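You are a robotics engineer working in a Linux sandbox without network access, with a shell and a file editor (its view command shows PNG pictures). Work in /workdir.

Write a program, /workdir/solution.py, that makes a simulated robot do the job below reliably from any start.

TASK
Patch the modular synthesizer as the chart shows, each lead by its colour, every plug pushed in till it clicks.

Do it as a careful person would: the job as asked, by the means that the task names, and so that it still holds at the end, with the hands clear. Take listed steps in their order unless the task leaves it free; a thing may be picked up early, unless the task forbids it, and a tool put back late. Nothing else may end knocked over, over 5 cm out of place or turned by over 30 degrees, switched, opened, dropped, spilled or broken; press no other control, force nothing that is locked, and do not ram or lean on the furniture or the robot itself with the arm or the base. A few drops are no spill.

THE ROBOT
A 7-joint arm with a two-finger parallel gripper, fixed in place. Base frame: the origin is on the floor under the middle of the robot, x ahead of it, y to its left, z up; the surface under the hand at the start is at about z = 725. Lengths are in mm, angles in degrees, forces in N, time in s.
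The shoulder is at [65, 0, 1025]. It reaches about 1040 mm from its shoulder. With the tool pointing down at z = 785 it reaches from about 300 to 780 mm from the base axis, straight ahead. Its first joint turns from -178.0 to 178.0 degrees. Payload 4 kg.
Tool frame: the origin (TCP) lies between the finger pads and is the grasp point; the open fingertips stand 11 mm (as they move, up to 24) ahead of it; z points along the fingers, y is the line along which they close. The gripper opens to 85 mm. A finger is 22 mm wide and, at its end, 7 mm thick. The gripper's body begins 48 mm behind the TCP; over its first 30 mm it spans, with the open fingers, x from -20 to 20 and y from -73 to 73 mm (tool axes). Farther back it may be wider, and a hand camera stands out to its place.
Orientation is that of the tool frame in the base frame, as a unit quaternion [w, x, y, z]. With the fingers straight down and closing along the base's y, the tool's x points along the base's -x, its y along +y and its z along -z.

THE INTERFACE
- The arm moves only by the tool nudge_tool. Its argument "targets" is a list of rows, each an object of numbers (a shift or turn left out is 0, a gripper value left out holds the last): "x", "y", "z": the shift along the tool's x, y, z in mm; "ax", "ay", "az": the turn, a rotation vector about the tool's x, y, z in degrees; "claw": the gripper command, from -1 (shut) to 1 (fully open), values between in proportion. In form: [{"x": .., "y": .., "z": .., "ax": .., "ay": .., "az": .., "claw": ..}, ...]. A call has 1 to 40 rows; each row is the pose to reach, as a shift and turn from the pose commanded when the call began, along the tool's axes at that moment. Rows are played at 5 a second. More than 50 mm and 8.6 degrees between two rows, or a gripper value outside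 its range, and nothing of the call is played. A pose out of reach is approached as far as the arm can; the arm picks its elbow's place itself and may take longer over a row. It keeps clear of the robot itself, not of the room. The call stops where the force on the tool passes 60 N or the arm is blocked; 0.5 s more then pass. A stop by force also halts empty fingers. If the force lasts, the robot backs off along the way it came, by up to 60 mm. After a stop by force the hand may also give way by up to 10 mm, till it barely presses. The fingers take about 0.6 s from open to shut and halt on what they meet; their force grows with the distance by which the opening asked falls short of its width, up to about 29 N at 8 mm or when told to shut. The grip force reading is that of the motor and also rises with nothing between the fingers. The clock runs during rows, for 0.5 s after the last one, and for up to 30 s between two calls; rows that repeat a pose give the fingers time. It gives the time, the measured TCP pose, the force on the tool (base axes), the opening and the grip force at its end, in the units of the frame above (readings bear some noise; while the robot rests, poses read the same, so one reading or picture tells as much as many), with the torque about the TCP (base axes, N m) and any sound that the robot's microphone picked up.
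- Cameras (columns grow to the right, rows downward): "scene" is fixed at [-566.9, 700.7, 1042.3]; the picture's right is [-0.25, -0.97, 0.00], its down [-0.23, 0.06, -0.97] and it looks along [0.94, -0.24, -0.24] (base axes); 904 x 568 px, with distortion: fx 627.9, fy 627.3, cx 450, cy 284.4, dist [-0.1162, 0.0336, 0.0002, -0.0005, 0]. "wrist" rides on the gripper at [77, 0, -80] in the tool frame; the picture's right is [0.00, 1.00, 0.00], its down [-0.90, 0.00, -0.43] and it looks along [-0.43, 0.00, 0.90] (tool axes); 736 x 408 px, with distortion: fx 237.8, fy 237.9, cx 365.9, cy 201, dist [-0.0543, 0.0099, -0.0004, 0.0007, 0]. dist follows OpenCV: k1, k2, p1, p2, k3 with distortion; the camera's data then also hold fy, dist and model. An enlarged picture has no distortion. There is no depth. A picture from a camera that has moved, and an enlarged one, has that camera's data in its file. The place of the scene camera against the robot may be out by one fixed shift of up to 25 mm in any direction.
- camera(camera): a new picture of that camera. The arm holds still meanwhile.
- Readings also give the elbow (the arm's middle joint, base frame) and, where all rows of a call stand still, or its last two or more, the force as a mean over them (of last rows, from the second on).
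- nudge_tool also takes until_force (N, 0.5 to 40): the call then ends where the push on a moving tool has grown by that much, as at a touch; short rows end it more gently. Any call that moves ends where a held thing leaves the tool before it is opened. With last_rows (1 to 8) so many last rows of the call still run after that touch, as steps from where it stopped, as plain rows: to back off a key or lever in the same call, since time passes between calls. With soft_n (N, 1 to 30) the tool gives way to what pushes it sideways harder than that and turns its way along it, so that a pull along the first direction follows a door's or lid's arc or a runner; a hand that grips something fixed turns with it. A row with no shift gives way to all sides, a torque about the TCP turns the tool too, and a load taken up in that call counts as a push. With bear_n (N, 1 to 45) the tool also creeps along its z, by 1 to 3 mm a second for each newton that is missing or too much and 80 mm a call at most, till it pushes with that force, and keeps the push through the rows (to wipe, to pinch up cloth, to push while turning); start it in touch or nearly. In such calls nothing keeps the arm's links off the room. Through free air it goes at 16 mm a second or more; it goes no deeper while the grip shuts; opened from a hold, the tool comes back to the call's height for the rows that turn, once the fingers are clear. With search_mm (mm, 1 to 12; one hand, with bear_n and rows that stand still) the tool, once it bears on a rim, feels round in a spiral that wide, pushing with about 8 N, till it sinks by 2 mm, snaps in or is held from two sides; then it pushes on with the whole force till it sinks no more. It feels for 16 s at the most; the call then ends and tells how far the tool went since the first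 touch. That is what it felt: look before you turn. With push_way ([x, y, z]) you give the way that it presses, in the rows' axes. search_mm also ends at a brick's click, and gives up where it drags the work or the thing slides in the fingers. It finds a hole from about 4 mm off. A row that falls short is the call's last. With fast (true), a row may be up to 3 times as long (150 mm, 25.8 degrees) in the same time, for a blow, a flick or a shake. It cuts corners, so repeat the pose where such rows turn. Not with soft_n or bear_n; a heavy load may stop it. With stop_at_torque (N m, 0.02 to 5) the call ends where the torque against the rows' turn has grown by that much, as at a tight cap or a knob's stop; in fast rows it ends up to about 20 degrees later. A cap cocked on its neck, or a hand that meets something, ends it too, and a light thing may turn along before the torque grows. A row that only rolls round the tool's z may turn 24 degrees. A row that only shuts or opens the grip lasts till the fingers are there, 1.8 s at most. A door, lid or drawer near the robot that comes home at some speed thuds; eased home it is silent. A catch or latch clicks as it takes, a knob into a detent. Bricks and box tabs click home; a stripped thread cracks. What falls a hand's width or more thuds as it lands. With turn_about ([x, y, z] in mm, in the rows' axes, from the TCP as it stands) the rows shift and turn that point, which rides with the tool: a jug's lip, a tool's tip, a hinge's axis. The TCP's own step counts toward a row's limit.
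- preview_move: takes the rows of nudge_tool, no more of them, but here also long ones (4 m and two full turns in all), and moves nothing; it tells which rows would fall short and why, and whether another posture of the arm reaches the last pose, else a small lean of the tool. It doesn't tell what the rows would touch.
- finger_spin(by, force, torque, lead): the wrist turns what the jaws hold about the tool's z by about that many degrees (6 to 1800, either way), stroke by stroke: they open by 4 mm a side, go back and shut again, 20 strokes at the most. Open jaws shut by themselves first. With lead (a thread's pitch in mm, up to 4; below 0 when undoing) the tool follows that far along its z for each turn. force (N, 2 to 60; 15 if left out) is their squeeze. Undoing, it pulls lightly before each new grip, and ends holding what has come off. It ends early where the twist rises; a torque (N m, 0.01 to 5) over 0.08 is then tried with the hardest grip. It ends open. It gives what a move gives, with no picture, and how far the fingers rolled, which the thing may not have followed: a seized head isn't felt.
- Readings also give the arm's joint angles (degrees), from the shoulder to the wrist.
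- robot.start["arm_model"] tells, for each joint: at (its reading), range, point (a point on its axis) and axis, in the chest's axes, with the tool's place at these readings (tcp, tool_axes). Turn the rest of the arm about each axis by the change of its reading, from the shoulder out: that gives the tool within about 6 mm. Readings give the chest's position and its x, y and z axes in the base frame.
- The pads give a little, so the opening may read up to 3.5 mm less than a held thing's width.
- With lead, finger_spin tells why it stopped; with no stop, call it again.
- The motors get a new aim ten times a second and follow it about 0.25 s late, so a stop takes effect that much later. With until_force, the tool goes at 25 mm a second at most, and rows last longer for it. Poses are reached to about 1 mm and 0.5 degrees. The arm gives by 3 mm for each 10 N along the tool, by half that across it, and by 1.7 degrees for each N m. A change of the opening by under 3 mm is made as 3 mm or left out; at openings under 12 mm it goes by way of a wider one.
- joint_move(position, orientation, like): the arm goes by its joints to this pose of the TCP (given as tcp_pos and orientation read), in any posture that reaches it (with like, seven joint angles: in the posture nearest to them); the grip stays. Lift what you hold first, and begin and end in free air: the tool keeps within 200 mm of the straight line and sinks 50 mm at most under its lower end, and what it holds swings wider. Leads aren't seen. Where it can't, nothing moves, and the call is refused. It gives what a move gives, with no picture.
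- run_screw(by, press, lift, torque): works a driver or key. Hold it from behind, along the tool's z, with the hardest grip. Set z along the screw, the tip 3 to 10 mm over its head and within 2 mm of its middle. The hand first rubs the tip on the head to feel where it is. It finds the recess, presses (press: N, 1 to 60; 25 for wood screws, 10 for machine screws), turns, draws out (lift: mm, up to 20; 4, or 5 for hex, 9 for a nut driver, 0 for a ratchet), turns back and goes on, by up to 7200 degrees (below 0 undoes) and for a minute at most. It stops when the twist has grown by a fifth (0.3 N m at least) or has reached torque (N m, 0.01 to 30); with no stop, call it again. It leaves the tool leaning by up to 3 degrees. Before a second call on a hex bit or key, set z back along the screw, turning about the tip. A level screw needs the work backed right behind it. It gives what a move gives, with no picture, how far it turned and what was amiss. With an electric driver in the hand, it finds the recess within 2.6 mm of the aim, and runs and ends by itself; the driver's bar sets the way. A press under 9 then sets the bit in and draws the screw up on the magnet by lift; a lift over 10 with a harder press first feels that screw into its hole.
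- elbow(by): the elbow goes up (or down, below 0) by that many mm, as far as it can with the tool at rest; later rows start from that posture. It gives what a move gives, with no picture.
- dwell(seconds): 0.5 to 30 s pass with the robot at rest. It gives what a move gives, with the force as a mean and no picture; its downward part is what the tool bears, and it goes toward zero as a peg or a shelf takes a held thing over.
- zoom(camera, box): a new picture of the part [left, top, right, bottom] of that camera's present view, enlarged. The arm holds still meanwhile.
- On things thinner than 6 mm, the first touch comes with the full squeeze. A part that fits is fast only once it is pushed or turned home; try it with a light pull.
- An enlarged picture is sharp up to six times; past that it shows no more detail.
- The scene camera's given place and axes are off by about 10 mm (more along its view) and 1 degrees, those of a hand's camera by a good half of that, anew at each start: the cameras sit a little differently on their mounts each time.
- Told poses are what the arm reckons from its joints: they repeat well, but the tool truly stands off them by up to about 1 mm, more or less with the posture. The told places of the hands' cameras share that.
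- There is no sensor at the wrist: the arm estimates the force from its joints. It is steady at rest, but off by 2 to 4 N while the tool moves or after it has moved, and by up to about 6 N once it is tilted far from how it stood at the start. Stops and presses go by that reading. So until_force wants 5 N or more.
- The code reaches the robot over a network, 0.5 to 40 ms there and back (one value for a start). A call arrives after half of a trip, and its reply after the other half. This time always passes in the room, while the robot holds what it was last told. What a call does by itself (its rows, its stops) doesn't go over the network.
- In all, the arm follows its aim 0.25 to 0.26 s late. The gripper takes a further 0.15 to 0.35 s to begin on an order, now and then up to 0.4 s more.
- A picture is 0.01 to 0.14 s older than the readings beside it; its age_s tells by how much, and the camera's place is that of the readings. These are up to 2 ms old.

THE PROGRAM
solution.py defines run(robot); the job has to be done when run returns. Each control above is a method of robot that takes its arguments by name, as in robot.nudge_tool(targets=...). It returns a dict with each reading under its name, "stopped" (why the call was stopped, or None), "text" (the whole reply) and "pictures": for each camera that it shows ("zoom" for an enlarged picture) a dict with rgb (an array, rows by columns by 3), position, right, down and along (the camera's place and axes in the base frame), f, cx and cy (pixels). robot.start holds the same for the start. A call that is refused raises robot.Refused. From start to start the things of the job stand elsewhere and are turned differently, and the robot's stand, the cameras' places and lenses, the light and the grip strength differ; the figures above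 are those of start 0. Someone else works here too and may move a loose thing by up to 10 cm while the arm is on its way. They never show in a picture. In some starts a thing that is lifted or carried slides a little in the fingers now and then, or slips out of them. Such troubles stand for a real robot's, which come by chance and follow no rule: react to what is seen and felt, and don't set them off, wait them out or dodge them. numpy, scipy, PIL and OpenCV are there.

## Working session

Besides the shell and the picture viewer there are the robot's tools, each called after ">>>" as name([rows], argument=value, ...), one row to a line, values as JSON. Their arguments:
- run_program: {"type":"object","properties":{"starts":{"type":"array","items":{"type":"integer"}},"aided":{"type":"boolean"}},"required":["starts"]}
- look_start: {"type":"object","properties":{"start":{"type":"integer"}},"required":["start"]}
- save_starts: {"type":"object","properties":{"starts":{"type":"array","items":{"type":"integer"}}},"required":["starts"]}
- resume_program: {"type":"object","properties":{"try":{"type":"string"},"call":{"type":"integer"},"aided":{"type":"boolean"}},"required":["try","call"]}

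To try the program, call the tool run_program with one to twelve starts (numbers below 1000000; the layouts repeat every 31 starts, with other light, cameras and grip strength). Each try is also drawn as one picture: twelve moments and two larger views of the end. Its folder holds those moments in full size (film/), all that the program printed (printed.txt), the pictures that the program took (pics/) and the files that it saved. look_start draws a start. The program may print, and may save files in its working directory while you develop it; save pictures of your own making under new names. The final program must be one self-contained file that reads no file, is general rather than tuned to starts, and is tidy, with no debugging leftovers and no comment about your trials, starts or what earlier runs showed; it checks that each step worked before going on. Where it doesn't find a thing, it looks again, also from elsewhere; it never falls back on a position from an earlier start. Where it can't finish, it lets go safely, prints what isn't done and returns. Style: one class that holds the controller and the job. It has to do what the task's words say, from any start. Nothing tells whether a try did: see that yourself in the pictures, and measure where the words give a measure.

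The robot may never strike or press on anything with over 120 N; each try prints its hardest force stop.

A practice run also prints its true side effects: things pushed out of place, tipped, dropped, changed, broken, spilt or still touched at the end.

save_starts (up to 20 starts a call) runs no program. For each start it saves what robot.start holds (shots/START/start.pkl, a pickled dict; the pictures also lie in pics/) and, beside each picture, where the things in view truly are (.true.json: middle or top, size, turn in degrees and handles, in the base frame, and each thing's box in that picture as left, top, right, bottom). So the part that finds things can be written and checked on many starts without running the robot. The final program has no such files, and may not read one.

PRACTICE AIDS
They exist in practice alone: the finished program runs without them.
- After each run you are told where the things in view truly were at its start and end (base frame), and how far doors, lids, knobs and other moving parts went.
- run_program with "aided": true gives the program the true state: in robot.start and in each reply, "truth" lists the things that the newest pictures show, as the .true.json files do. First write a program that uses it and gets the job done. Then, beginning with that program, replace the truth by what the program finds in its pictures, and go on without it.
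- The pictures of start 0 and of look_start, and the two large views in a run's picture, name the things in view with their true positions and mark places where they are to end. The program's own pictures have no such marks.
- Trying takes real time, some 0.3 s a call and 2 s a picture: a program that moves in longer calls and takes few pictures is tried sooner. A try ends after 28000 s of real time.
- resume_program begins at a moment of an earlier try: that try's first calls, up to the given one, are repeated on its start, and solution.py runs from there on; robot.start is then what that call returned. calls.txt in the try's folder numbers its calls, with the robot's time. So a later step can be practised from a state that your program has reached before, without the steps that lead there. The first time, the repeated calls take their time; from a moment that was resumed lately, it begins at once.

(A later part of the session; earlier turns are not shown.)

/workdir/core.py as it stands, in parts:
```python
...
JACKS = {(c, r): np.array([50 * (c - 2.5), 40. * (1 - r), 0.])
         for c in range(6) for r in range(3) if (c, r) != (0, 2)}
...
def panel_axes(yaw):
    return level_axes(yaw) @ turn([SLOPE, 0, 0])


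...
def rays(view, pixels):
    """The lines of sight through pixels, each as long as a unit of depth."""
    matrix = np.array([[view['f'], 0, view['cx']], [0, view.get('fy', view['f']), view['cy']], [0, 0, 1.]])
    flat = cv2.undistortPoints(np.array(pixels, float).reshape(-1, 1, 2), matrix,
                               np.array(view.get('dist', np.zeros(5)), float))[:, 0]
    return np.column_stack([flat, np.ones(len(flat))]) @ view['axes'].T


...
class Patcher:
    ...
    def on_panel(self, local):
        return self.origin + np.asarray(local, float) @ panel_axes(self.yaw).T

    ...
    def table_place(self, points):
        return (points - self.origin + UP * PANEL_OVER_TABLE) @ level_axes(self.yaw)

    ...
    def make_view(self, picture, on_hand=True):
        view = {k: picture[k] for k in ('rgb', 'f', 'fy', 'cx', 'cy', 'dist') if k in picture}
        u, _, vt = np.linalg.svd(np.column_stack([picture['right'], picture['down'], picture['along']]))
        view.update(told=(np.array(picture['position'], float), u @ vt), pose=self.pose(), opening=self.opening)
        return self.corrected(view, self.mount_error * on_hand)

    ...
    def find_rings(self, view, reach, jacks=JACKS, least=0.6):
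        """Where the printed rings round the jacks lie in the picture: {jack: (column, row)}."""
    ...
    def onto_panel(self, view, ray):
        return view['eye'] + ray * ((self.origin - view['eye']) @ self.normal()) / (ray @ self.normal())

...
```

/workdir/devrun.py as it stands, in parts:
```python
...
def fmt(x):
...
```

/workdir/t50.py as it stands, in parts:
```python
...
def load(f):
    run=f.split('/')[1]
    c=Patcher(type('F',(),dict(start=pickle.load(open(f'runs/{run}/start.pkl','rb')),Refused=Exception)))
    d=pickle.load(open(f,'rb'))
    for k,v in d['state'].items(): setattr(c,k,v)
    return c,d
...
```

>>> run_program(starts=[60,91,29,57,63,67,44,50])

```text
start 60: the program ran to its end; ended at 286 s after 222 calls; force stops 0; side effects: none; picture: runs/025_start60/film.png
truly, at the start (base frame, mm): patch lead middle [311.0, 318.0, 728.0]; patch plug middle [329.0, 206.0, 731.0], turned 163.0 degrees; patch plug middle [365.0, 218.0, 731.0], turned -173.0 degrees; patch lead middle [528.0, 354.0, 728.0]; patch plug middle [560.0, 245.0, 731.0], turned 24.0 degrees; patch plug middle [595.0, 263.0, 731.0], turned 28.0 degrees; patch lead middle [469.0, -334.0, 728.0]; patch plug middle [395.0, -248.0, 731.0], turned 179.0 degrees; patch plug middle [428.0, -229.0, 731.0], turned -173.0 degrees; patch lead middle [339.0, 192.0, 730.0]; patch plug middle [275.0, 101.0, 731.0], turned 130.0 degrees; patch plug middle [308.0, 83.0, 731.0], turned 123.0 degrees; patch lead middle [545.0, -339.0, 728.0]; patch plug middle [495.0, -237.0, 731.0], turned 49.0 degrees; patch plug middle [532.0, -226.0, 731.0], turned 40.0 degrees; patch lead middle [498.0, 382.0, 729.0]
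truly, at the end (base frame, mm): patch lead middle [311.0, 318.0, 728.0]; patch plug middle [329.0, 206.0, 731.0], turned 21.0 degrees; patch plug middle [365.0, 218.0, 731.0], turned -180.0 degrees; patch lead middle [528.0, 354.0, 728.0]; patch plug middle [560.0, 245.0, 731.0], turned 24.0 degrees; patch plug middle [595.0, 263.0, 731.0], turned 28.0 degrees; patch lead middle [469.0, -334.0, 728.0]; patch plug middle [395.0, -248.0, 731.0], turned 179.0 degrees; patch plug middle [428.0, -229.0, 731.0], turned -173.0 degrees; patch lead middle [522.0, 34.0, 840.0]; patch plug middle [470.0, 44.0, 790.0], turned 85.0 degrees; patch plug middle [505.0, -58.0, 804.0], turned -93.0 degrees; patch lead middle [545.0, -339.0, 728.0]; patch plug middle [495.0, -237.0, 731.0], turned 49.0 degrees; patch plug middle [532.0, -226.0, 731.0], turned 40.0 degrees; patch lead middle [498.0, 382.0, 729.0]
Not done: the white lead is not in the jack at column 1, row 1; the white lead is not in the jack at column 2, row 1; the green lead is not in the jack at column 2, row 2; the green lead is not in the jack at column 4, row 1; the yellow lead is not in the jack at column 2, row 3; the yellow lead is not in the jack at column 3, row 1; the blue lead is not in the jack at column 4, row 2; the blue lead is not in the jack at column 6, row 2; the purple lead is not in the jack at column 4, row 3; the purple lead is not in the jack at column 5, row 2; the orange lead is not in the jack at column 5, row 3; the orange lead is not in the jack at column 6, row 1.
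t 286 real 569 cpu 34 calls 222

start 91: the program ran to its end; ended at 310 s after 245 calls; force stops 0; side effects: none; picture: runs/025_start91/film.png
truly, at the start (base frame, mm): patch lead middle [311.0, 318.0, 728.0]; patch plug middle [329.0, 206.0, 731.0], turned 163.0 degrees; patch plug middle [365.0, 218.0, 731.0], turned -173.0 degrees; patch lead middle [528.0, 354.0, 728.0]; patch plug middle [560.0, 245.0, 731.0], turned 24.0 degrees; patch plug middle [595.0, 263.0, 731.0], turned 28.0 degrees; patch lead middle [469.0, -334.0, 728.0]; patch plug middle [395.0, -248.0, 731.0], turned 179.0 degrees; patch plug middle [428.0, -229.0, 731.0], turned -173.0 degrees; patch lead middle [339.0, 192.0, 730.0]; patch plug middle [275.0, 101.0, 731.0], turned 130.0 degrees; patch plug middle [308.0, 83.0, 731.0], turned 123.0 degrees; patch lead middle [545.0, -339.0, 728.0]; patch plug middle [495.0, -237.0, 731.0], turned 49.0 degrees; patch plug middle [532.0, -226.0, 731.0], turned 40.0 degrees; patch lead middle [498.0, 382.0, 729.0]
truly, at the end (base frame, mm): patch lead middle [311.0, 318.0, 728.0]; patch plug middle [329.0, 206.0, 731.0], turned 132.0 degrees; patch plug middle [365.0, 218.0, 731.0], turned 172.0 degrees; patch lead middle [528.0, 354.0, 728.0]; patch plug middle [560.0, 245.0, 731.0], turned 24.0 degrees; patch plug middle [595.0, 263.0, 731.0], turned 28.0 degrees; patch lead middle [469.0, -335.0, 728.0]; patch plug middle [395.0, -249.0, 731.0], turned 78.0 degrees; patch plug middle [428.0, -229.0, 731.0], turned -167.0 degrees; patch lead middle [530.0, 21.0, 852.0]; patch plug middle [471.0, 43.0, 790.0], turned 97.0 degrees; patch plug middle [505.0, -58.0, 804.0], turned -93.0 degrees; patch lead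 middle [545.0, -339.0, 728.0]; patch plug middle [495.0, -237.0, 731.0], turned 156.0 degrees; patch plug middle [532.0, -226.0, 731.0], turned 40.0 degrees; patch lead middle [498.0, 382.0, 729.0]
Not done: the white lead is not in the jack at column 1, row 1; the white lead is not in the jack at column 2, row 1; the green lead is not in the jack at column 2, row 2; the green lead is not in the jack at column 4, row 1; the yellow lead is not in the jack at column 2, row 3; the yellow lead is not in the jack at column 3, row 1; the blue lead is not in the jack at column 4, row 2; the blue lead is not in the jack at column 6, row 2; the purple lead is not in the jack at column 4, row 3; the purple lead is not in the jack at column 5, row 2; the orange lead is not in the jack at column 5, row 3.
t 310 real 679 cpu 33 calls 245

start 29: the program ran to its end; ended at 342 s after 268 calls; force stops 0; side effects: none; picture: runs/025_start29/film.png
truly, at the start (base frame, mm): patch lead middle [311.0, 318.0, 728.0]; patch plug middle [329.0, 206.0, 731.0], turned 163.0 degrees; patch plug middle [365.0, 218.0, 731.0], turned -173.0 degrees; patch lead middle [528.0, 354.0, 728.0]; patch plug middle [560.0, 245.0, 731.0], turned 24.0 degrees; patch plug middle [595.0, 263.0, 731.0], turned 28.0 degrees; patch lead middle [469.0, -334.0, 728.0]; patch plug middle [395.0, -248.0, 731.0], turned 179.0 degrees; patch plug middle [428.0, -229.0, 731.0], turned -173.0 degrees; patch lead middle [339.0, 192.0, 730.0]; patch plug middle [275.0, 101.0, 731.0], turned 130.0 degrees; patch plug middle [308.0, 83.0, 731.0], turned 123.0 degrees; patch lead middle [545.0, -339.0, 728.0]; patch plug middle [495.0, -237.0, 731.0], turned 49.0 degrees; patch plug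 middle [532.0, -226.0, 731.0], turned 40.0 degrees; patch lead middle [498.0, 382.0, 729.0]
truly, at the end (base frame, mm): patch lead middle [311.0, 319.0, 728.0]; patch plug middle [329.0, 206.0, 731.0], turned 92.0 degrees; patch plug middle [361.0, 218.0, 731.0], turned -179.0 degrees; patch lead middle [528.0, 354.0, 728.0]; patch plug middle [560.0, 245.0, 731.0], turned 24.0 degrees; patch plug middle [595.0, 263.0, 731.0], turned 28.0 degrees; patch lead middle [469.0, -334.0, 728.0]; patch plug middle [395.0, -248.0, 731.0], turned 179.0 degrees; patch plug middle [428.0, -229.0, 731.0], turned -173.0 degrees; patch lead middle [522.0, 21.0, 871.0]; patch plug middle [470.0, 44.0, 790.0], turned 94.0 degrees; patch plug middle [505.0, -58.0, 804.0], turned -99.0 degrees; patch lead middle [545.0, -339.0, 728.0]; patch plug middle [495.0, -237.0, 731.0], turned 49.0 degrees; patch plug middle [532.0, -226.0, 731.0], turned 40.0 degrees; patch lead middle [498.0, 382.0, 729.0]
Not done: the white lead is not in the jack at column 1, row 1; the white lead is not in the jack at column 2, row 1; the green lead is not in the jack at column 2, row 2; the green lead is not in the jack at column 4, row 1; the yellow lead is not in the jack at column 2, row 3; the yellow lead is not in the jack at column 3, row 1; the blue lead is not in the jack at column 4, row 2; the blue lead is not in the jack at column 6, row 2; the purple lead is not in the jack at column 4, row 3; the purple lead is not in the jack at column 5, row 2; the orange lead is not in the jack at column 6, row 1.
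t 342 real 771 cpu 35 calls 268

start 57: the program ran to its end; ended at 236 s after 207 calls; force stops 0; side effects: none; picture: runs/025_start57/film.png
truly, at the start (base frame, mm): patch lead middle [350.0, 448.0, 729.0]; patch plug middle [356.0, 339.0, 731.0], turned -114.0 degrees; patch plug middle [392.0, 340.0, 731.0], turned 165.0 degrees; patch lead middle [595.0, 460.0, 728.0]; patch plug middle [606.0, 348.0, 731.0], turned 34.0 degrees; patch plug middle [643.0, 358.0, 731.0], turned 67.0 degrees; patch lead middle [394.0, -215.0, 728.0]; patch plug middle [380.0, -103.0, 731.0], turned 148.0 degrees; patch plug middle [418.0, -104.0, 731.0], turned 154.0 degrees; patch lead middle [300.0, 379.0, 730.0]; patch plug middle [262.0, 268.0, 731.0], turned -12.0 degrees; patch plug middle [301.0, 270.0, 731.0], turned -11.0 degrees; patch lead middle [517.0, -239.0, 728.0]; patch plug middle [466.0, -138.0, 731.0], turned 49.0 degrees; patch plug middle [502.0, -127.0, 731.0], turned 41.0 degrees; patch lead middle [474.0, 472.0, 728.0]
truly, at the end (base frame, mm): patch lead middle [377.0, 169.0, 752.0]; patch plug middle [428.0, 100.0, 738.0], turned 39.0 degrees; patch plug middle [411.0, 295.0, 731.0], turned 164.0 degrees; patch lead middle [595.0, 460.0, 728.0]; patch plug middle [606.0, 348.0, 731.0], turned 34.0 degrees; patch plug middle [643.0, 358.0, 731.0], turned 67.0 degrees; patch lead middle [394.0, -215.0, 728.0]; patch plug middle [380.0, -103.0, 731.0], turned 148.0 degrees; patch plug middle [418.0, -104.0, 731.0], turned 154.0 degrees; patch lead middle [473.0, 123.0, 803.0]; patch plug middle [482.0, 139.0, 790.0], turned -146.0 degrees; patch plug middle [529.0, 43.0, 804.0], turned -73.0 degrees; patch lead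 middle [517.0, -239.0, 728.0]; patch plug middle [466.0, -138.0, 731.0], turned 49.0 degrees; patch plug middle [502.0, -127.0, 731.0], turned 41.0 degrees; patch lead middle [474.0, 472.0, 728.0]
Not done: the white lead is not in the jack at column 1, row 1; the white lead is not in the jack at column 2, row 1; the green lead is not in the jack at column 2, row 2; the green lead is not in the jack at column 4, row 1; the yellow lead is not in the jack at column 2, row 3; the yellow lead is not in the jack at column 3, row 1; the blue lead is not in the jack at column 4, row 2; the blue lead is not in the jack at column 6, row 2; the purple lead is not in the jack at column 4, row 3; the purple lead is not in the jack at column 5, row 2; the orange lead is not in the jack at column 5, row 3; the orange lead is not in the jack at column 6, row 1.
t 236 real 536 cpu 26 calls 207

start 63: the program ran to its end; ended at 270 s after 212 calls; force stops 0; side effects: none; picture: runs/025_start63/film.png
truly, at the start (base frame, mm): patch lead middle [543.0, 415.0, 729.0]; patch plug middle [472.0, 321.0, 731.0], turned 149.0 degrees; patch plug middle [507.0, 315.0, 731.0], turned 145.0 degrees; patch lead middle [638.0, 436.0, 728.0]; patch plug middle [660.0, 325.0, 731.0], turned 43.0 degrees; patch plug middle [695.0, 339.0, 731.0], turned 83.0 degrees; patch lead middle [533.0, -215.0, 728.0]; patch plug middle [518.0, -103.0, 731.0], turned 146.0 degrees; patch plug middle [556.0, -104.0, 731.0], turned 154.0 degrees; patch lead middle [401.0, 299.0, 728.0]; patch plug middle [429.0, 190.0, 731.0], turned 179.0 degrees; patch plug middle [464.0, 205.0, 731.0], turned -170.0 degrees; patch lead middle [596.0, -228.0, 728.0]; patch plug middle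 [619.0, -117.0, 731.0], turned 11.0 degrees; patch plug middle [654.0, -131.0, 731.0], turned 3.0 degrees; patch lead middle [562.0, 449.0, 729.0]
truly, at the end (base frame, mm): patch lead middle [543.0, 416.0, 729.0]; patch plug middle [474.0, 320.0, 731.0], turned 149.0 degrees; patch plug middle [507.0, 315.0, 731.0], turned 145.0 degrees; patch lead middle [638.0, 436.0, 728.0]; patch plug middle [660.0, 325.0, 731.0], turned 43.0 degrees; patch plug middle [695.0, 339.0, 731.0], turned 83.0 degrees; patch lead middle [533.0, -215.0, 728.0]; patch plug middle [518.0, -103.0, 731.0], turned 146.0 degrees; patch plug middle [556.0, -104.0, 731.0], turned 154.0 degrees; patch lead middle [546.0, 46.0, 808.0]; patch plug middle [613.0, 27.0, 804.0], turned -87.0 degrees; patch plug middle [576.0, 127.0, 790.0], turned -45.0 degrees; patch lead middle [596.0, -228.0, 728.0]; patch plug middle [619.0, -117.0, 731.0], turned 11.0 degrees; patch plug middle [654.0, -131.0, 731.0], turned 3.0 degrees; patch lead middle [562.0, 449.0, 729.0]
Not done: the white lead is not in the jack at column 1, row 1; the white lead is not in the jack at column 2, row 1; the green lead is not in the jack at column 2, row 2; the green lead is not in the jack at column 4, row 1; the yellow lead is not in the jack at column 2, row 3; the yellow lead is not in the jack at column 3, row 1; the blue lead is not in the jack at column 4, row 2; the blue lead is not in the jack at column 6, row 2; the purple lead is not in the jack at column 4, row 3; the purple lead is not in the jack at column 5, row 2; the orange lead is not in the jack at column 5, row 3; the orange lead is not in the jack at column 6, row 1.
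t 270 real 631 cpu 36 calls 212

start 67: the program ran to its end; ended at 290 s after 258 calls; force stops 0; side effects: none; picture: runs/025_start67/film.png
truly, at the start (base frame, mm): patch lead middle [507.0, 365.0, 728.0]; patch plug middle [532.0, 255.0, 731.0], turned 131.0 degrees; patch plug middle [567.0, 270.0, 731.0], turned -172.0 degrees; patch lead middle [724.0, 339.0, 728.0]; patch plug middle [698.0, 229.0, 731.0], turned 14.0 degrees; patch plug middle [736.0, 226.0, 731.0], turned 48.0 degrees; patch lead middle [621.0, -341.0, 730.0]; patch plug middle [546.0, -251.0, 731.0], turned -148.0 degrees; patch plug middle [579.0, -240.0, 731.0], turned -150.0 degrees; patch lead middle [415.0, 336.0, 728.0]; patch plug middle [433.0, 224.0, 731.0], turned 175.0 degrees; patch plug middle [469.0, 236.0, 731.0], turned -175.0 degrees; patch lead middle [687.0, -351.0, 729.0]; patch plug middle [657.0, -245.0, 731.0], turned -148.0 degrees; patch plug middle [693.0, -235.0, 731.0], turned 148.0 degrees; patch lead middle [609.0, 351.0, 728.0]
truly, at the end (base frame, mm): patch lead middle [507.0, 365.0, 728.0]; patch plug middle [532.0, 255.0, 731.0], turned 131.0 degrees; patch plug middle [567.0, 270.0, 731.0], turned -172.0 degrees; patch lead middle [724.0, 339.0, 728.0]; patch plug middle [698.0, 229.0, 731.0], turned 14.0 degrees; patch plug middle [736.0, 226.0, 731.0], turned 48.0 degrees; patch lead middle [621.0, -341.0, 730.0]; patch plug middle [546.0, -251.0, 731.0], turned -148.0 degrees; patch plug middle [579.0, -240.0, 731.0], turned -150.0 degrees; patch lead middle [415.0, 336.0, 728.0]; patch plug middle [433.0, 224.0, 731.0], turned 175.0 degrees; patch plug middle [469.0, 236.0, 731.0], turned -175.0 degrees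; patch lead middle [687.0, -351.0, 729.0]; patch plug middle [657.0, -245.0, 731.0], turned -148.0 degrees; patch plug middle [693.0, -235.0, 731.0], turned 148.0 degrees; patch lead middle [609.0, 351.0, 728.0]
Not done: the white lead is not in the jack at column 1, row 1; the white lead is not in the jack at column 2, row 1; the green lead is not in the jack at column 2, row 2; the green lead is not in the jack at column 4, row 1; the yellow lead is not in the jack at column 2, row 3; the yellow lead is not in the jack at column 3, row 1; the red lead is not in the jack at column 3, row 2; the red lead is not in the jack at column 5, row 1; the blue lead is not in the jack at column 4, row 2; the blue lead is not in the jack at column 6, row 2; the purple lead is not in the jack at column 4, row 3; the purple lead is not in the jack at column 5, row 2.
t 290 real 531 cpu 38 calls 258

start 44: the program ran to its end; ended at 316 s after 248 calls; force stops 0; side effects: none; picture: runs/025_start44/film.png
truly, at the start (base frame, mm): patch lead middle [298.0, 396.0, 728.0]; patch plug middle [323.0, 286.0, 731.0], turned -166.0 degrees; patch plug middle [358.0, 300.0, 731.0], turned -161.0 degrees; patch lead middle [616.0, 493.0, 728.0]; patch plug middle [646.0, 382.0, 731.0], turned 35.0 degrees; patch plug middle [673.0, 398.0, 731.0], turned 31.0 degrees; patch lead middle [475.0, -211.0, 728.0]; patch plug middle [455.0, -100.0, 731.0], turned 151.0 degrees; patch plug middle [493.0, -99.0, 731.0], turned 157.0 degrees; patch lead middle [362.0, 481.0, 728.0]; patch plug middle [356.0, 368.0, 731.0], turned 162.0 degrees; patch plug middle [393.0, 372.0, 731.0], turned 173.0 degrees; patch lead middle [574.0, -194.0, 728.0]; patch plug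 middle [531.0, -89.0, 731.0], turned 45.0 degrees; patch plug middle [568.0, -80.0, 731.0], turned 37.0 degrees; patch lead middle [510.0, 493.0, 729.0]
truly, at the end (base frame, mm): patch lead middle [416.0, 293.0, 839.0]; patch plug middle [492.0, 239.0, 804.0], turned -144.0 degrees; patch plug middle [490.0, 289.0, 804.0], turned -6.0 degrees; patch lead middle [616.0, 493.0, 728.0]; patch plug middle [646.0, 382.0, 731.0], turned 35.0 degrees; patch plug middle [673.0, 398.0, 731.0], turned 31.0 degrees; patch lead middle [475.0, -212.0, 728.0]; patch plug middle [453.0, -101.0, 731.0], turned 7.0 degrees; patch plug middle [493.0, -99.0, 731.0], turned 153.0 degrees; patch lead middle [362.0, 481.0, 728.0]; patch plug middle [356.0, 368.0, 731.0], turned 162.0 degrees; patch plug middle [393.0, 372.0, 731.0], turned 173.0 degrees; patch lead middle [574.0, -194.0, 728.0]; patch plug middle [531.0, -89.0, 731.0], turned 45.0 degrees; patch plug middle [568.0, -80.0, 731.0], turned 37.0 degrees; patch lead middle [510.0, 493.0, 729.0]
Not done: the green lead is not in the jack at column 2, row 2; the green lead is not in the jack at column 4, row 1; the yellow lead is not in the jack at column 2, row 3; the yellow lead is not in the jack at column 3, row 1; the red lead is not in the jack at column 3, row 2; the red lead is not in the jack at column 5, row 1; the blue lead is not in the jack at column 4, row 2; the blue lead is not in the jack at column 6, row 2; the purple lead is not in the jack at column 4, row 3; the purple lead is not in the jack at column 5, row 2; the orange lead is not in the jack at column 5, row 3; the orange lead is not in the jack at column 6, row 1.
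t 316 real 651 cpu 35 calls 248

start 50: the program ran to its end; ended at 250 s after 196 calls; force stops 0; side effects: none; picture: runs/025_start50/film.png
truly, at the start (base frame, mm): patch lead middle [601.0, -128.0, 728.0]; patch plug middle [526.0, -213.0, 731.0], turned 77.0 degrees; patch plug middle [558.0, -233.0, 731.0], turned 134.0 degrees; patch lead middle [743.0, -259.0, 728.0]; patch plug middle [652.0, -326.0, 731.0], turned -25.0 degrees; patch plug middle [680.0, -353.0, 731.0], turned 8.0 degrees; patch lead middle [127.0, -618.0, 729.0]; patch plug middle [227.0, -560.0, 731.0], turned -67.0 degrees; patch plug middle [238.0, -602.0, 731.0], turned -71.0 degrees; patch lead middle [566.0, -48.0, 728.0]; patch plug middle [482.0, -124.0, 731.0], turned 117.0 degrees; patch plug middle [512.0, -148.0, 731.0], turned 128.0 degrees; patch lead middle [248.0, -704.0, 728.0]; patch plug middle [331.0, -626.0, 731.0], turned -24.0 degrees; patch plug middle [352.0, -658.0, 731.0], turned -32.0 degrees; patch lead middle [688.0, -208.0, 728.0]
truly, at the end (base frame, mm): patch lead middle [601.0, -128.0, 728.0]; patch plug middle [526.0, -213.0, 731.0], turned 77.0 degrees; patch plug middle [558.0, -233.0, 731.0], turned 134.0 degrees; patch lead middle [743.0, -259.0, 728.0]; patch plug middle [652.0, -326.0, 731.0], turned -25.0 degrees; patch plug middle [680.0, -353.0, 731.0], turned 8.0 degrees; patch lead middle [214.0, -539.0, 742.0]; patch plug middle [320.0, -557.0, 733.0], turned 69.0 degrees; patch plug middle [275.0, -636.0, 731.0], turned 26.0 degrees; patch lead middle [566.0, -48.0, 728.0]; patch plug middle [482.0, -124.0, 731.0], turned 117.0 degrees; patch plug middle [512.0, -148.0, 731.0], turned 128.0 degrees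; patch lead middle [248.0, -704.0, 728.0]; patch plug middle [331.0, -627.0, 731.0], turned 102.0 degrees; patch plug middle [352.0, -658.0, 731.0], turned -24.0 degrees; patch lead middle [688.0, -208.0, 728.0]
Not done: the white lead is not in the jack at column 1, row 1; the white lead is not in the jack at column 2, row 1; the green lead is not in the jack at column 2, row 2; the green lead is not in the jack at column 4, row 1; the yellow lead is not in the jack at column 2, row 3; the yellow lead is not in the jack at column 3, row 1; the red lead is not in the jack at column 3, row 2; the red lead is not in the jack at column 5, row 1; the blue lead is not in the jack at column 4, row 2; the blue lead is not in the jack at column 6, row 2; the purple lead is not in the jack at column 4, row 3; the purple lead is not in the jack at column 5, row 2.
t 250 real 583 cpu 28 calls 196
```

```bash
cd /workdir; for d in runs/025_*; do echo $d; grep -E "^[0-9]+ panel" $d/log.txt | cut -c1-175; grep -E "=====" $d/log.txt | head -1; done
```

```text
runs/025_start29
18 panel 9 0.11 [0.09] [473.1 14.4 781.3] -1.63 [0.5 -1.1 9.7] [2 8 -5 116 3 43 -103]
21 panel 9 0.09 [0.13 0.19] [473.4 14.3 781.3] -1.59 [0.5 -1.1 9.6] [0 13 -8 120 4 34 -106]
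24 panel 12 0.13 [0.12 0.21 0.20] [473.1 19.1 781.2] -1.54 [1.0 3.0 11.7] [2 19 -2 110 -2 44 -124]
27 panel 17 0.13 [0.20 0.26 0.26 0.22] [473.1 18.7 781.2] -1.55 [1.0 2.7 11.5] [-4 22 11 98 -19 62 -156]
38 panel 12 0.15 [0.19 0.20 0.28 0.31 0.38] [473.1 18.9 781.1] -1.59 [1.2 2.7 11.7] [-62 29 -66 115 25 43 106]
42 panel 12 0.14 [0.20 0.19 0.30 0.36 0.33 0.19] [473.1 18.9 781.1] -1.68 [1.4 2.7 11.8] [-63 12 -49 125 -12 33 115]
45 panel 9 0.14 [0 0 0 0 0 0 0] [473.1 19.0 780.8] -1.67 [1.5 2.6 12.0] [-20 15 -23 120 13 35 79]
81 ===== red ((2 1) (4 0)) 72.50
runs/025_start44
18 panel 12 0.07 [0.05] [455.6 164.5 780.9] 2.45 [0.2 0.2 -2.7] [16 6 8 131 -23 26 104]
21 panel 9 0.09 [0.23 0.20] [455.6 163.9 781.2] 2.38 [0.2 0.7 -2.9] [44 15 24 120 -1 35 75]
26 panel 17 0.09 [0.23 0.18 0.16] [459.5 162.4 781.2] 2.19 [3.8 1.7 -1.4] [29 9 7 131 8 16 129]
29 panel 17 0.10 [0.20 0.22 0.19 0.16] [459.6 162.6 781.0] 2.12 [3.9 1.4 -1.2] [24 18 1 102 2 54 158]
32 panel 12 0.09 [0.16 0.23 0.21 0.16 0.12] [459.7 162.6 781.1] 2.09 [4.0 1.4 -1.3] [49 17 -3 122 46 40 147]
41 panel 10 0.09 [0.16 0.28 0.18 0.20 0.13 0.17] [459.8 162.5 780.9] 2.10 [4.0 1.4 -1.1] [78 18 61 115 -18 45 -100]
44 panel 9 0.09 [0 0 0 0 0 0 1] [459.6 162.6 781.2] 2.12 [4.0 1.5 -1.4] [53 29 48 103 -32 60 -79]
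72 ===== white ((0 0) (1 0)) 65.70
runs/025_start50
14 panel 12 0.11 [0.10] [425.5 -417.8 781.0] -38.14 [0.05 -0.04 0.57] [-39 22 -5 105 23 38 -111]
17 panel 9 0.09 [0.14 0.13] [426.1 -415.3 780.8] -38.19 [0.8 2.3 1.0] [-60 30 -18 96 9 44 -91]
20 panel 12 0.09 [0.26 0.34 0.14] [424.3 -416.3 781.2] -38.20 [1.5 0.7 -0.2] [-29 22 13 118 17 14 -142]
23 panel 15 0.09 [0.33 0.27 0.24 0.23] [424.0 -416.2 781.1] -38.19 [1.8 0.5 -0.3] [-36 30 12 84 -2 58 -144]
30 panel 13 0.10 [0.31 0.27 0.30 0.30 0.26] [424.3 -416.0 781.1] -38.24 [2.0 0.9 -0.2] [-78 44 -54 81 40 68 104]
34 panel 12 0.10 [0.37 0.26 0.32 0.26 0.37 0.23] [424.2 -416.1 780.8] -38.27 [2.1 0.8 -0.0] [-88 31 -31 95 -3 46 118]
37 panel 9 0.10 [0 0 0 0 0 0 0] [424.2 -416.1 780.9] -38.28 [2.1 0.8 -0.1] [-67 31 -20 94 11 45 98]
61 ===== orange ((4 2) (5 0)) 59.50
runs/025_start57
22 panel 9 0.08 [0.08] [487.6 110.4 781.2] 5.43 [0.4 -0.8 6.8] [29 11 10 112 -0 44 -105]
25 panel 9 0.06 [0.09 0.14] [487.5 110.4 781.2] 5.44 [0.3 -0.9 6.8] [29 17 10 116 -2 36 -105]
28 panel 12 0.08 [0.08 0.21 0.17] [487.6 115.0 781.2] 5.44 [-0.1 3.1 8.9] [27 22 16 106 -11 46 -122]
31 panel 17 0.11 [0.12 0.28 0.17 0.27] [487.6 114.9 781.2] 5.54 [-0.1 3.0 8.8] [20 26 27 95 -26 65 -156]
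42 panel 12 0.12 [0.15 0.31 0.18 0.21 0.17] [487.6 114.9 781.2] 5.52 [0.0 3.0 8.8] [-33 22 -44 112 9 40 115]
45 panel 12 0.11 [0.16 0.31 0.19 0.23 0.21 0.13] [487.6 114.9 781.1] 5.46 [0.1 3.0 8.9] [-42 13 -44 123 -8 31 104]
48 panel 9 0.10 [0 0 0 0 0 0 0] [487.6 115.0 781.0] 5.45 [0.2 3.0 9.0] [-1 17 -19 116 15 36 71]
84 ===== red ((2 1) (4 0)) 71.60
runs/025_start60
18 panel 11 0.05 [0.04] [477.6 7.7 781.1] -1.38 [-0.1 -0.2 1.7] [-13 7 -14 120 5 41 87]
21 panel 9 0.07 [0.20 0.21] [477.5 7.4 781.1] -1.41 [-0.1 -0.1 1.7] [-13 14 -12 120 8 35 86]
24 panel 12 0.10 [0.50 0.27 0.58] [472.4 17.3 781.5] -1.30 [-5.0 -8.1 -4.2] [-37 20 -27 115 -5 37 137]
27 panel 17 0.13 [0.59 0.43 1.06 0.65] [473.2 19.0 781.2] -1.84 [-4.1 -10.5 -4.5] [-5 28 -30 94 28 68 141]
36 panel 12 0.14 [0.39 0.32 0.98 1.44 0.85] [472.4 18.7 781.4] -2.04 [-4.6 -10.6 -4.9] [27 17 31 110 -15 48 -112]
39 panel 11 0.14 [0.3 0.3 1.0 1.6 0.7 0.4] [472.4 18.6 781.3] -2.08 [-4.6 -10.6 -4.7] [30 8 26 119 -5 41 -96]
42 panel 10 0.12 [0 0 1 2 1 0 0] [472.3 18.6 781.3] -2.07 [-4.6 -10.7 -4.7] [29 13 25 122 -9 34 -93]
70 ===== red ((2 1) (4 0)) 62.60
runs/025_start63
14 panel 12 0.07 [0.06] [577.6 98.4 781.1] -0.78 [-0.3 -0.3 4.2] [-26 19 -30 110 -2 34 90]
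17 panel 9 0.08 [0.14 0.18] [578.5 101.3 780.9] -0.65 [0.3 -2.8 4.1] [-2 26 -18 101 18 43 68]
20 panel 13 0.09 [0.14 0.17 0.16] [579.2 101.8 781.0] -0.44 [1.2 -3.2 4.1] [-25 23 -33 121 23 12 103]
23 panel 16 0.09 [0.14 0.20 0.14 0.13] [579.2 101.9 781.0] -0.40 [1.1 -3.3 4.1] [-22 34 -44 88 23 58 126]
37 panel 12 0.08 [0.14 0.23 0.14 0.11 0.18] [579.2 101.9 781.0] -0.29 [1.0 -3.2 4.1] [37 33 40 89 -27 59 -112]
40 panel 12 0.09 [0.17 0.26 0.11 0.10 0.19 0.22] [579.2 101.9 781.0] -0.20 [0.9 -3.1 4.1] [61 29 44 101 -4 45 -112]
43 panel 9 0.09 [0 0 0 0 0 0 0] [579.2 101.9 780.9] -0.17 [0.8 -3.0 4.2] [38 29 32 100 -20 44 -91]
69 ===== red ((2 1) (4 0)) 64.80
runs/025_start67
14 panel 9 0.08 [0.06] [601.8 9.2 780.9] -4.68 [0.2 0.2 -2.7] [-43 25 -36 108 1 35 100]
17 panel 9 0.07 [0.10 0.16] [600.5 8.1 780.9] -4.62 [-0.3 1.9 -2.7] [-15 28 -20 98 18 43 74]
20 panel 13 0.09 [0.11 0.19 0.15] [593.6 11.2 780.8] -4.55 [-7.0 0.1 -5.2] [-43 28 -41 117 21 16 114]
23 panel 16 0.09 [0.11 0.18 0.32 0.28] [593.1 11.7 780.5] -4.51 [-7.6 -0.4 -5.3] [-31 36 -44 85 23 60 132]
35 panel 11 0.09 [0.18 0.20 0.42 0.13 0.20] [592.8 11.7 780.4] -4.43 [-7.9 -0.4 -5.3] [45 36 49 93 -19 52 -121]
38 panel 12 0.09 [0.19 0.20 0.42 0.14 0.18 0.15] [592.7 11.7 780.4] -4.44 [-8.0 -0.4 -5.3] [52 28 46 104 -6 42 -104]
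41 panel 10 0.09 [0 0 0 0 0 0 0] [592.7 11.6 780.4] -4.41 [-8.0 -0.3 -5.3] [28 29 33 100 -22 44 -83]
67 ===== orange ((4 2) (5 0)) 64.90
runs/025_start91
23 panel 10 0.09 [0.07] [473.8 18.1 780.6] -1.83 [0.7 1.5 -13.4] [35 9 39 122 -7 39 98]
26 panel 9 0.09 [0.22 0.26] [473.9 18.1 780.6] -1.80 [0.7 1.6 -13.5] [30 14 36 122 -13 34 106]
29 panel 13 0.07 [0.29 0.22 0.18] [473.6 18.6 780.6] -1.84 [0.4 1.2 -13.9] [25 20 30 112 -10 45 130]
32 panel 17 0.08 [0.33 0.21 0.27 0.20] [473.1 18.3 780.6] -2.14 [0.1 1.1 -14.0] [28 25 18 95 5 63 162]
40 panel 11 0.08 [0.35 0.19 0.29 0.15 0.12] [473.1 18.1 780.5] -2.19 [0.1 1.1 -13.8] [72 31 76 115 -28 48 -110]
44 panel 12 0.09 [0.33 0.22 0.30 0.15 0.18 0.15] [473.1 18.2 780.5] -2.21 [0.1 1.0 -13.8] [69 13 49 123 13 37 -125]
47 panel 10 0.09 [0 0 0 0 0 0 0] [473.0 18.2 780.8] -2.21 [0.1 1.1 -14.1] [30 14 27 121 -10 35 -92]
75 ===== red ((2 1) (4 0)) 70.30
```

```bash
cd /workdir; for d in runs/025_*; do echo $d; grep -E "^[0-9]+ (push|INSERTED|UNCLICKED|NOT ENT|missed|above)" $d/log.txt | cut -c1-130; done | head -120
```

```text
runs/025_start29
111 above [0.6 -0.0 8.3] True [0.64 -0.59 -0.00] [-2.2 0.9 -1.6]
113 push [-0.2 -0.3 -9.3] [-0.8 0.3 3.8] None
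114 push [0.0 -0.2 -10.6] [0.9 -0.9 6.2] None
115 push [-0.2 -0.3 -14.1] [0.8 -1.6 5.6] snap
116 push [-0.4 -0.5 -14.9] [1.1 -0.5 9.2] None
117 INSERTED red (4 0) True [-32 39 2 114 -57 46 -5] 112.20
165 above [0.0 -0.2 12.0] False [0.00 0.00 0.00] [0.0 2.1 0.2]
167 push [1.3 -0.0 -8.6] [-0.1 -1.4 5.6] None
168 push [1.7 0.7 -9.6] [-0.6 -1.6 7.1] None
169 push [2.1 0.7 -10.2] [-2.2 -2.2 13.1] None
170 push [2.2 0.9 -11.3] [-2.0 -1.3 15.9] None
171 push [2.5 1.0 -13.2] [-2.6 -3.8 19.1] None
172 push [2.3 1.3 -17.6] [-4.1 -3.5 14.9] snap
173 INSERTED red (2 1) True [37 46 -9 132 92 55 -21] 184.20
249 above [0.7 -0.3 8.4] False [0.00 0.00 0.00] [-2.0 3.3 -0.2]
254 above [-1.4 -0.4 8.5] False [-1.47 -0.26 0.00] [-1.1 -1.5 2.2]
256 push [0.2 0.4 -9.6] [-2.7 1.7 8.8] None
257 push [1.1 0.4 -11.1] [-1.2 2.4 11.5] None
258 push [1.2 0.4 -15.1] [-1.1 2.1 5.9] snap
259 INSERTED orange (4 2) True [42 41 21 136 86 26 -18] 326.90
runs/025_start44
102 above [0.0 -0.2 10.8] False [0.00 0.00 0.00] [-0.46 1.08 -0.29]
104 push [0.5 0.3 -7.8] [1.5 3.4 5.3] None
105 push [0.3 0.5 -8.6] [0.4 1.4 3.9] None
106 push [0.3 0.6 -9.9] [2.3 3.5 8.9] None
107 push [0.4 0.4 -12.7] [0.9 4.0 6.9] snap
108 push [0.4 0.4 -14.0] [1.1 4.5 11.1] None
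109 INSERTED white (0 0) True [26 48 -8 76 1 65 -30] 106.60
143 above [-0.1 0.3 11.7] False [0.00 0.00 0.00] [2.6 2.6 0.6]
145 push [-0.5 0.1 -9.2] [3.4 0.3 8.4] None
146 push [-0.9 0.2 -9.9] [3.2 1.1 10.4] None
147 push [-1.3 0.5 -10.6] [5.5 -0.1 14.7] None
148 push [-1.0 0.5 -14.8] [5.6 0.8 14.1] snap
149 push [-1.8 0.4 -15.0] [7.5 0.5 18.8] None
150 INSERTED white (1 0) True [4 37 -3 125 -98 33 5] 168.80
runs/025_start50
106 above [-0.2 0.5 7.9] True [0.23 0.19 0.00] [-0.52 -0.33 1.40]
108 push [0.3 -0.1 -9.0] [-0.3 -2.2 7.9] None
109 push [0.4 -0.2 -9.7] [-1.4 -1.6 9.7] None
110 push [0.6 -0.0 -10.4] [-0.8 -0.9 11.4] None
111 push [0.5 -0.2 -14.7] [-1.8 -0.5 9.4] snap
112 push [0.5 -0.5 -14.8] [-1.5 -1.7 14.0] None
113 INSERTED orange (5 0) True [-53 62 17 46 -12 81 26] 117.30
172 above [0.1 -0.1 11.6] False [0.00 0.00 0.00] [-1.39 0.60 0.74]
174 push [1.2 0.5 -9.0] [-1.9 0.6 6.9] None
175 push [1.2 0.4 -9.8] [-2.5 0.2 11.5] None
176 push [2.0 0.6 -10.4] [-5.9 -0.8 14.4] None
177 push [2.4 -0.0 -12.4] [-6.4 0.0 15.1] None
178 push [2.9 -0.3 -15.2] [-5.0 -1.8 14.9] None
184 push [-0.3 0.2 -7.6] [-1.5 0.1 5.2] None
185 push [0.2 0.4 -8.1] [-2.4 -1.1 11.5] None
186 push [0.7 0.2 -8.7] [-3.7 -1.0 14.4] None
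187 push [0.4 -0.2 -13.0] [-2.9 -0.8 12.0] snap
188 push [0.7 0.0 -14.2] [-3.9 -2.0 14.4] None
189 INSERTED orange (4 2) True [-46 39 -1 112 62 21 27] 236.10
runs/025_start57
114 above [0.1 -0.4 7.4] False [0.00 0.00 0.00] [-0.76 -0.18 1.34]
116 push [-0.3 0.0 -9.6] [-0.7 0.9 9.8] None
117 push [-0.3 -0.0 -13.2] [-0.6 1.3 7.1] snap
118 push [-0.6 0.1 -13.8] [1.3 -2.1 12.6] None
119 INSERTED red (4 0) True [-26 39 -10 114 -56 36 -11] 109.10
191 above [-0.5 -0.0 12.6] False [0.00 0.00 0.00] [-0.4 -0.2 3.8]
193 push [0.8 -0.5 -9.7] [0.4 -2.4 10.8] None
194 push [1.1 -0.2 -13.2] [0.6 -2.5 6.8] snap
195 push [0.8 -0.2 -14.4] [-1.6 -3.1 12.2] None
196 INSERTED red (2 1) True [50 42 -1 126 84 44 -20] 219.90
runs/025_start60
100 above [0.9 -0.0 8.0] False [0.00 0.00 0.00] [-0.3 0.6 1.8]
102 missed by [3.1 1.0 0.0]
105 above [-2.8 -0.0 7.6] True [-2.7 -0.3 -0.0] [0.8 2.4 1.3]
107 push [-3.1 -0.2 -9.6] [0.5 1.4 7.1] None
108 push [-3.6 -0.1 -10.7] [0.5 0.8 10.8] None
109 push [-3.3 0.0 -14.8] [-1.2 1.7 7.9] snap
110 push [-3.3 -0.1 -14.9] [0.2 -0.4 13.0] None
111 INSERTED red (4 0) True [-29 39 7 115 -61 47 -1] 107.80
152 above [0.1 0.2 12.2] False [0.00 0.00 0.00] [-1.40 -0.35 -0.51]
154 missed by [0.8 -3.0 -0.0]
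157 above [-1.0 2.9 8.2] True [-0.6 3.2 0.0] [-2.3 -1.4 -2.5]
159 push [-0.1 3.6 -9.6] [0.7 -2.5 6.7] None
160 push [-0.0 3.5 -10.3] [0.4 -2.2 9.7] None
161 push [0.1 3.6 -14.5] [-2.3 -1.5 6.7] snap
162 push [0.4 4.0 -14.7] [-1.7 -5.6 12.0] None
163 INSERTED red (2 1) True [37 45 -8 131 90 53 -18] 181.10
runs/025_start63
120 above [-0.0 0.2 11.9] False [0.00 0.00 0.00] [-1.10 -0.39 -0.18]
122 push [-1.2 0.5 -8.6] [1.2 0.2 8.7] None
123 push [-1.8 0.7 -9.0] [0.9 0.0 13.3] None
124 push [-1.9 0.9 -9.2] [2.1 0.2 18.0] None
125 push [-2.0 0.8 -9.5] [2.4 0.4 21.8] None
131 push [-0.6 -0.3 -7.6] [2.7 -3.0 9.0] None
132 push [-0.5 -0.3 -8.5] [0.6 -1.4 10.8] None
133 push [-0.6 -0.1 -12.5] [2.5 -2.1 7.6] snap
134 push [-0.6 0.0 -12.5] [1.9 -2.2 14.7] None
135 INSERTED red (2 1) True [-6 42 -16 98 -6 34 -48] 144.40
193 above [0.6 0.5 8.8] False [0.00 0.00 0.00] [-0.9 0.8 1.5]
195 missed by [-0.3 2.0 -0.0]
198 above [0.4 -1.3 7.6] True [0.39 -1.28 0.00] [-0.70 -1.00 0.47]
200 push [0.4 -1.6 -9.3] [-0.7 1.2 7.7] None
201 push [0.4 -1.5 -10.0] [-1.0 1.2 10.2] None
202 push [0.6 -1.5 -10.8] [-0.4 0.5 12.8] None
203 push [0.6 -1.6 -14.8] [-0.5 2.8 10.7] snap
204 push [0.6 -1.6 -14.8] [-0.5 -0.7 15.7] None
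205 INSERTED red (4 0) True [10 53 12 65 -6 72 8] 258.80
runs/025_start67
190 above [-0.1 -1.1 8.2] False [0.00 0.00 0.00] [-1.05 0.65 -0.02]
192 push [0.9 -0.7 -7.7] [-0.7 -0.8 4.4] None
193 push [1.0 -0.6 -8.5] [-1.6 1.0 4.6] None
194 push [1.2 -0.6 -9.4] [-2.6 -0.4 11.2] None
195 push [1.6 -0.4 -10.1] [-4.5 -0.2 13.7] None
196 push [1.6 -0.4 -14.0] [-4.8 0.8 11.0] snap
197 push [1.8 -0.6 -14.0] [-4.6 0.3 15.4] None
198 INSERTED orange (4 2) True [23 55 15 84 25 64 20] 203.50
241 above [0.5 -0.2 12.2] False [0.00 0.00 0.00] [-0.3 1.7 0.4]
243 push [-1.6 0.2 -8.9] [-1.6 0.3 6.3] None
244 push [-1.5 0.3 -9.8] [0.0 -1.6 11.7] None
245 push [-1.0 0.2 -14.4] [0.1 -0.9 8.0] snap
246 push [-1.1 0.4 -14.5] [0.8 -2.5 13.1] None
247 INSERTED orange (5 0) True [-46 50 -14 99 -61 42 -19] 272.90
runs/025_start91
```

```bash
cd /workdir; ls runs/025_start60/pics | head -40; sed -n 1,200p runs/025_start60/log.txt | grep -E "held|carry|missed|above|stands|face|FOLLOW|watch" | cut -c1-170; cat runs/025_start60/pics/$(ls runs/025_start60/pics | grep json | head -4 | tail -1)
```

```text
000_scene.json
000_scene.png
000_wrist.json
000_wrist.png
002_scene.json
002_scene.png
015_wrist.json
015_wrist.png
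021_zoom.json
021_zoom.png
024_zoom.json
024_zoom.png
027_zoom.json
027_zoom.png
031_zoom.json
031_zoom.png
042_zoom.json
042_zoom.png
045_zoom.json
045_zoom.png
048_zoom.json
048_zoom.png
056_zoom.json
056_zoom.png
060_zoom.json
060_zoom.png
063_zoom.json
063_zoom.png
069_wrist.json
069_wrist.png
074_wrist.json
074_wrist.png
080_wrist.json
080_wrist.png
083_wrist.json
083_wrist.png
084_zoom.json
084_zoom.png
086_zoom.json
086_zoom.png
60 face 0.56
65 face 0.34
70 face 0.50
73 face 0.33
89 held 0.69 tip [7.0 -0.3 46.7] angle 30.04 -0.37 was [7.1 0.0 46.9] 30.00
94 carry (4 0) 0.00 5.99 42.61 [-28 26 12 115 -50 57 -13]
96 face 0.36
99 held 0.70 tip [7.2 -0.0 46.8] angle 30.23 0.18 was [7.0 -0.3 46.7] 30.04
100 above [0.9 -0.0 8.0] False [0.00 0.00 0.00] [-0.3 0.6 1.8]
102 held 0.59 tip [7.1 0.1 46.6] angle 30.26 0.23 was [7.2 -0.0 46.8] 30.23
102 stands False -0.40
102 missed by [3.1 1.0 0.0]
104 held 0.73 tip [7.4 0.2 46.8] angle 30.46 0.26 was [7.1 0.1 46.6] 30.26
105 above [-2.8 -0.0 7.6] True [-2.7 -0.3 -0.0] [0.8 2.4 1.3]
121 face 0.13
121 watch 0.20 0.26 [2.1 0.3 0.0] 0.00
140 held 0.70 tip [10.9 -0.0 45.9] angle 34.91 -0.09 was [10.7 -0.0 45.6] 34.98
147 carry (2 1) 210.00 35.45 36.07 [37 28 -14 133 74 58 -1]
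149 face 0.25
152 held 0.68 tip [11.0 -0.4 45.8] angle 34.96 -0.40 was [10.9 -0.0 45.9] 34.91
152 above [0.1 0.2 12.2] False [0.00 0.00 0.00] [-1.40 -0.35 -0.51]
154 held 0.67 tip [11.0 -0.2 45.8] angle 35.01 -0.40 was [11.0 -0.4 45.8] 34.96
154 stands False -0.30
154 missed by [0.8 -3.0 -0.0]
156 held 0.65 tip [10.9 -0.3 45.7] angle 34.91 -0.33 was [11.0 -0.2 45.8] 35.01
157 above [-1.0 2.9 8.2] True [-0.6 3.2 0.0] [-2.3 -1.4 -2.5]
174 face 0.31
188 held 0.65 tip [23.4 -0.0 11.3] angle 119.78 0.04 was [23.6 0.0 11.3] 119.81
{"position": [479.6, 25.4, 1080.5], "right": [0.4371, -0.8994, -0.0009], "down": [-0.8724, -0.4242, 0.2427], "along": [-0.2186, -0.1053, -0.9701], "f": 237.8, "cx": 365.9, "cy": 201.0, "fy": 237.9, "dist": [-0.0543, 0.0099, -0.0004, 0.0007, 0], "model": "radial", "age_s": 0.038}
```

```bash
cd /workdir; cat > t60.py <<'EOF'
import sys,json,glob,pickle
from devrun import *
from PIL import Image
run=sys.argv[1]
class F:
    Refused=Exception
    start=pickle.load(open(run+'/start.pkl','rb'))
c=Patcher(F()); c.note=lambda *w: print(*[fmt(x) for x in w])
st=pickle.load(open(sorted(glob.glob(run+'/d/state*.pkl'))[0],'rb'))
for k,v in st.items(): setattr(c,k,v)
S=[]
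for f in sorted(glob.glob(run+'/pics/*_zoom.png'))[:7]:
    d=json.load(open(f[:-3]+'json')); d['rgb']=np.array(Image.open(f).convert('RGB'))
    v=c.make_view(d); r=c.find_rings(v,19); S.append((v,r))
    pts=np.array([c.on_panel(JACKS[j]) for j in r]); e=np.array([c.onto_panel(v,rays(v,r[j])[0]) for j in r])-pts
    e=e@panel_axes(c.yaw)
    print(f[-12:],len(r),'age',d.get('age_s'),'mean',fmt(e.mean(0)[:2]),'sd',fmt(e.std(0)[:2]),'eye',fmt(c.table_place(v['eye'])))
    print('   ',' '.join('%d%d:%.1f,%.1f'%(*j,*x[:2]) for j,x in zip(r,e)))
print(c.mount_error)
EOF
python t60.py runs/025_start60; python t60.py runs/025_start29
```

```text
021_zoom.png 12 age 0.049 mean [0.05 0.29] sd [0.03 0.02] eye [-61.4 -69.7 302.6]
    10:0.0,0.3 11:0.1,0.3 12:0.1,0.3 20:0.0,0.3 21:0.0,0.3 22:-0.0,0.3 30:0.1,0.3 31:0.1,0.3 32:0.0,0.3 40:0.1,0.3 41:0.1,0.3 42:0.1,0.3
024_zoom.png 9 age 0.042 mean [-0.17 0.15] sd [0.04 0.05] eye [-48.3 -47.9 262.5]
    20:-0.2,0.0 21:-0.1,0.1 22:-0.1,0.2 30:-0.2,0.1 31:-0.2,0.1 32:-0.2,0.2 40:-0.2,0.1 41:-0.2,0.2 42:-0.2,0.2
027_zoom.png 12 age 0.04 mean [-0.41 -0.71] sd [0.08 0.10] eye [5.3 -73.0 264.4]
    10:-0.3,-0.9 11:-0.3,-0.8 20:-0.3,-0.8 21:-0.3,-0.7 22:-0.3,-0.7 30:-0.5,-0.8 31:-0.4,-0.7 32:-0.4,-0.6 40:-0.5,-0.7 41:-0.5,-0.7 42:-0.5,-0.6 52:-0.5,-0.5
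031_zoom.png 17 age 0.034 mean [1.05 1.23] sd [0.11 0.06] eye [-50.6 -68.5 303.2]
    00:1.1,1.2 01:1.1,1.3 10:1.0,1.2 11:1.0,1.3 12:1.0,1.3 20:1.0,1.3 21:1.0,1.2 22:0.9,1.2 30:1.0,1.3 31:1.0,1.2 32:1.0,1.2 40:1.1,1.3 41:1.1,1.2 42:1.0,1.1 50:1.3,1.3 51:1.2,1.2 52:1.2,1.1
042_zoom.png 12 age 0.026 mean [-0.19 -0.49] sd [0.07 0.06] eye [64.8 -53.3 283.1]
    01:-0.3,-0.5 10:-0.2,-0.5 11:-0.3,-0.5 12:-0.3,-0.6 20:-0.2,-0.4 21:-0.2,-0.5 22:-0.2,-0.6 30:-0.2,-0.4 31:-0.1,-0.5 32:-0.1,-0.6 40:-0.1,-0.4 41:-0.1,-0.5
045_zoom.png 11 age 0.03 mean [0.43 -0.15] sd [0.02 0.02] eye [68.1 -52.8 303.9]
    10:0.5,-0.2 11:0.4,-0.2 12:0.4,-0.1 20:0.4,-0.2 21:0.4,-0.1 22:0.4,-0.2 30:0.4,-0.1 31:0.4,-0.1 32:0.5,-0.2 40:0.4,-0.1 41:0.5,-0.1
048_zoom.png 10 age 0.044 mean [-0.36 -0.21] sd [0.07 0.05] eye [59.7 -45.4 265.3]
    10:-0.4,-0.2 11:-0.5,-0.3 12:-0.5,-0.2 20:-0.4,-0.2 21:-0.4,-0.2 22:-0.4,-0.3 30:-0.3,-0.1 31:-0.3,-0.2 32:-0.3,-0.2 40:-0.3,-0.1
[-4.61214844e+00 -1.07082713e+01 -4.70407044e+00 -8.58503355e-03
  2.54056863e-04  1.26642177e-02]
021_zoom.png 9 age 0.046 mean [0.16 0.08] sd [0.03 0.04] eye [48.6 -51.2 303.5]
    10:0.1,0.0 11:0.1,0.0 12:0.1,0.1 20:0.2,0.1 21:0.2,0.1 22:0.2,0.1 30:0.2,0.1 31:0.2,0.1 32:0.2,0.1
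024_zoom.png 9 age 0.025 mean [-0.08 0.01] sd [0.05 0.05] eye [44.6 -47.1 256.2]
    10:-0.1,-0.0 11:-0.2,-0.1 12:-0.2,0.1 20:-0.1,0.0 21:-0.0,0.0 22:-0.0,0.0 30:-0.1,0.0 31:-0.0,0.0 32:-0.0,0.1
027_zoom.png 12 age 0.05 mean [0.09 -0.17] sd [0.07 0.05] eye [45.6 -42.6 256.5]
    01:0.2,-0.1 10:0.2,-0.3 11:0.1,-0.1 12:0.2,-0.0 20:-0.0,-0.2 21:0.1,-0.2 22:0.1,-0.2 30:0.0,-0.2 31:0.1,-0.2 32:0.1,-0.1 40:0.0,-0.2 41:0.0,-0.2
031_zoom.png 17 age 0.026 mean [0.10 0.27] sd [0.10 0.03] eye [53.0 -50.2 294.7]
    00:0.2,0.3 01:0.2,0.3 10:0.3,0.2 11:0.2,0.3 12:0.2,0.3 20:0.2,0.2 21:0.1,0.3 22:0.0,0.3 30:0.0,0.2 31:0.0,0.3 32:0.0,0.3 40:0.0,0.3 41:0.0,0.3 42:0.0,0.3 50:0.0,0.3 51:-0.0,0.3 52:-0.0,0.3
044_zoom.png 12 age 0.046 mean [0.03 0.27] sd [0.08 0.04] eye [5.4 -66.8 275.2]
    10:-0.1,0.3 11:-0.1,0.3 20:0.0,0.3 21:0.1,0.3 22:0.1,0.2 30:0.1,0.3 31:-0.0,0.2 32:-0.1,0.3 40:0.2,0.3 41:0.1,0.3 42:0.0,0.3 52:0.1,0.3
049_zoom.png 12 age 0.033 mean [0.11 0.27] sd [0.05 0.02] eye [5.0 -76.6 293.4]
    10:0.1,0.3 11:0.1,0.3 12:0.1,0.3 20:0.1,0.3 21:0.1,0.3 22:0.1,0.3 30:0.1,0.3 31:0.1,0.3 32:0.0,0.2 40:0.2,0.3 41:0.2,0.2 42:0.1,0.3
052_zoom.png 9 age 0.055 mean [-0.23 -0.37] sd [0.04 0.03] eye [-40.8 -43.5 256.3]
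    20:-0.2,-0.4 21:-0.2,-0.4 22:-0.3,-0.3 30:-0.2,-0.4 31:-0.2,-0.3 32:-0.3,-0.4 40:-0.2,-0.4 41:-0.2,-0.4 42:-0.2,-0.3
[ 1.50828980e+00  2.64260359e+00  1.20136068e+01  9.34650342e-03
 -6.51667376e-03 -4.80576630e-03]
```

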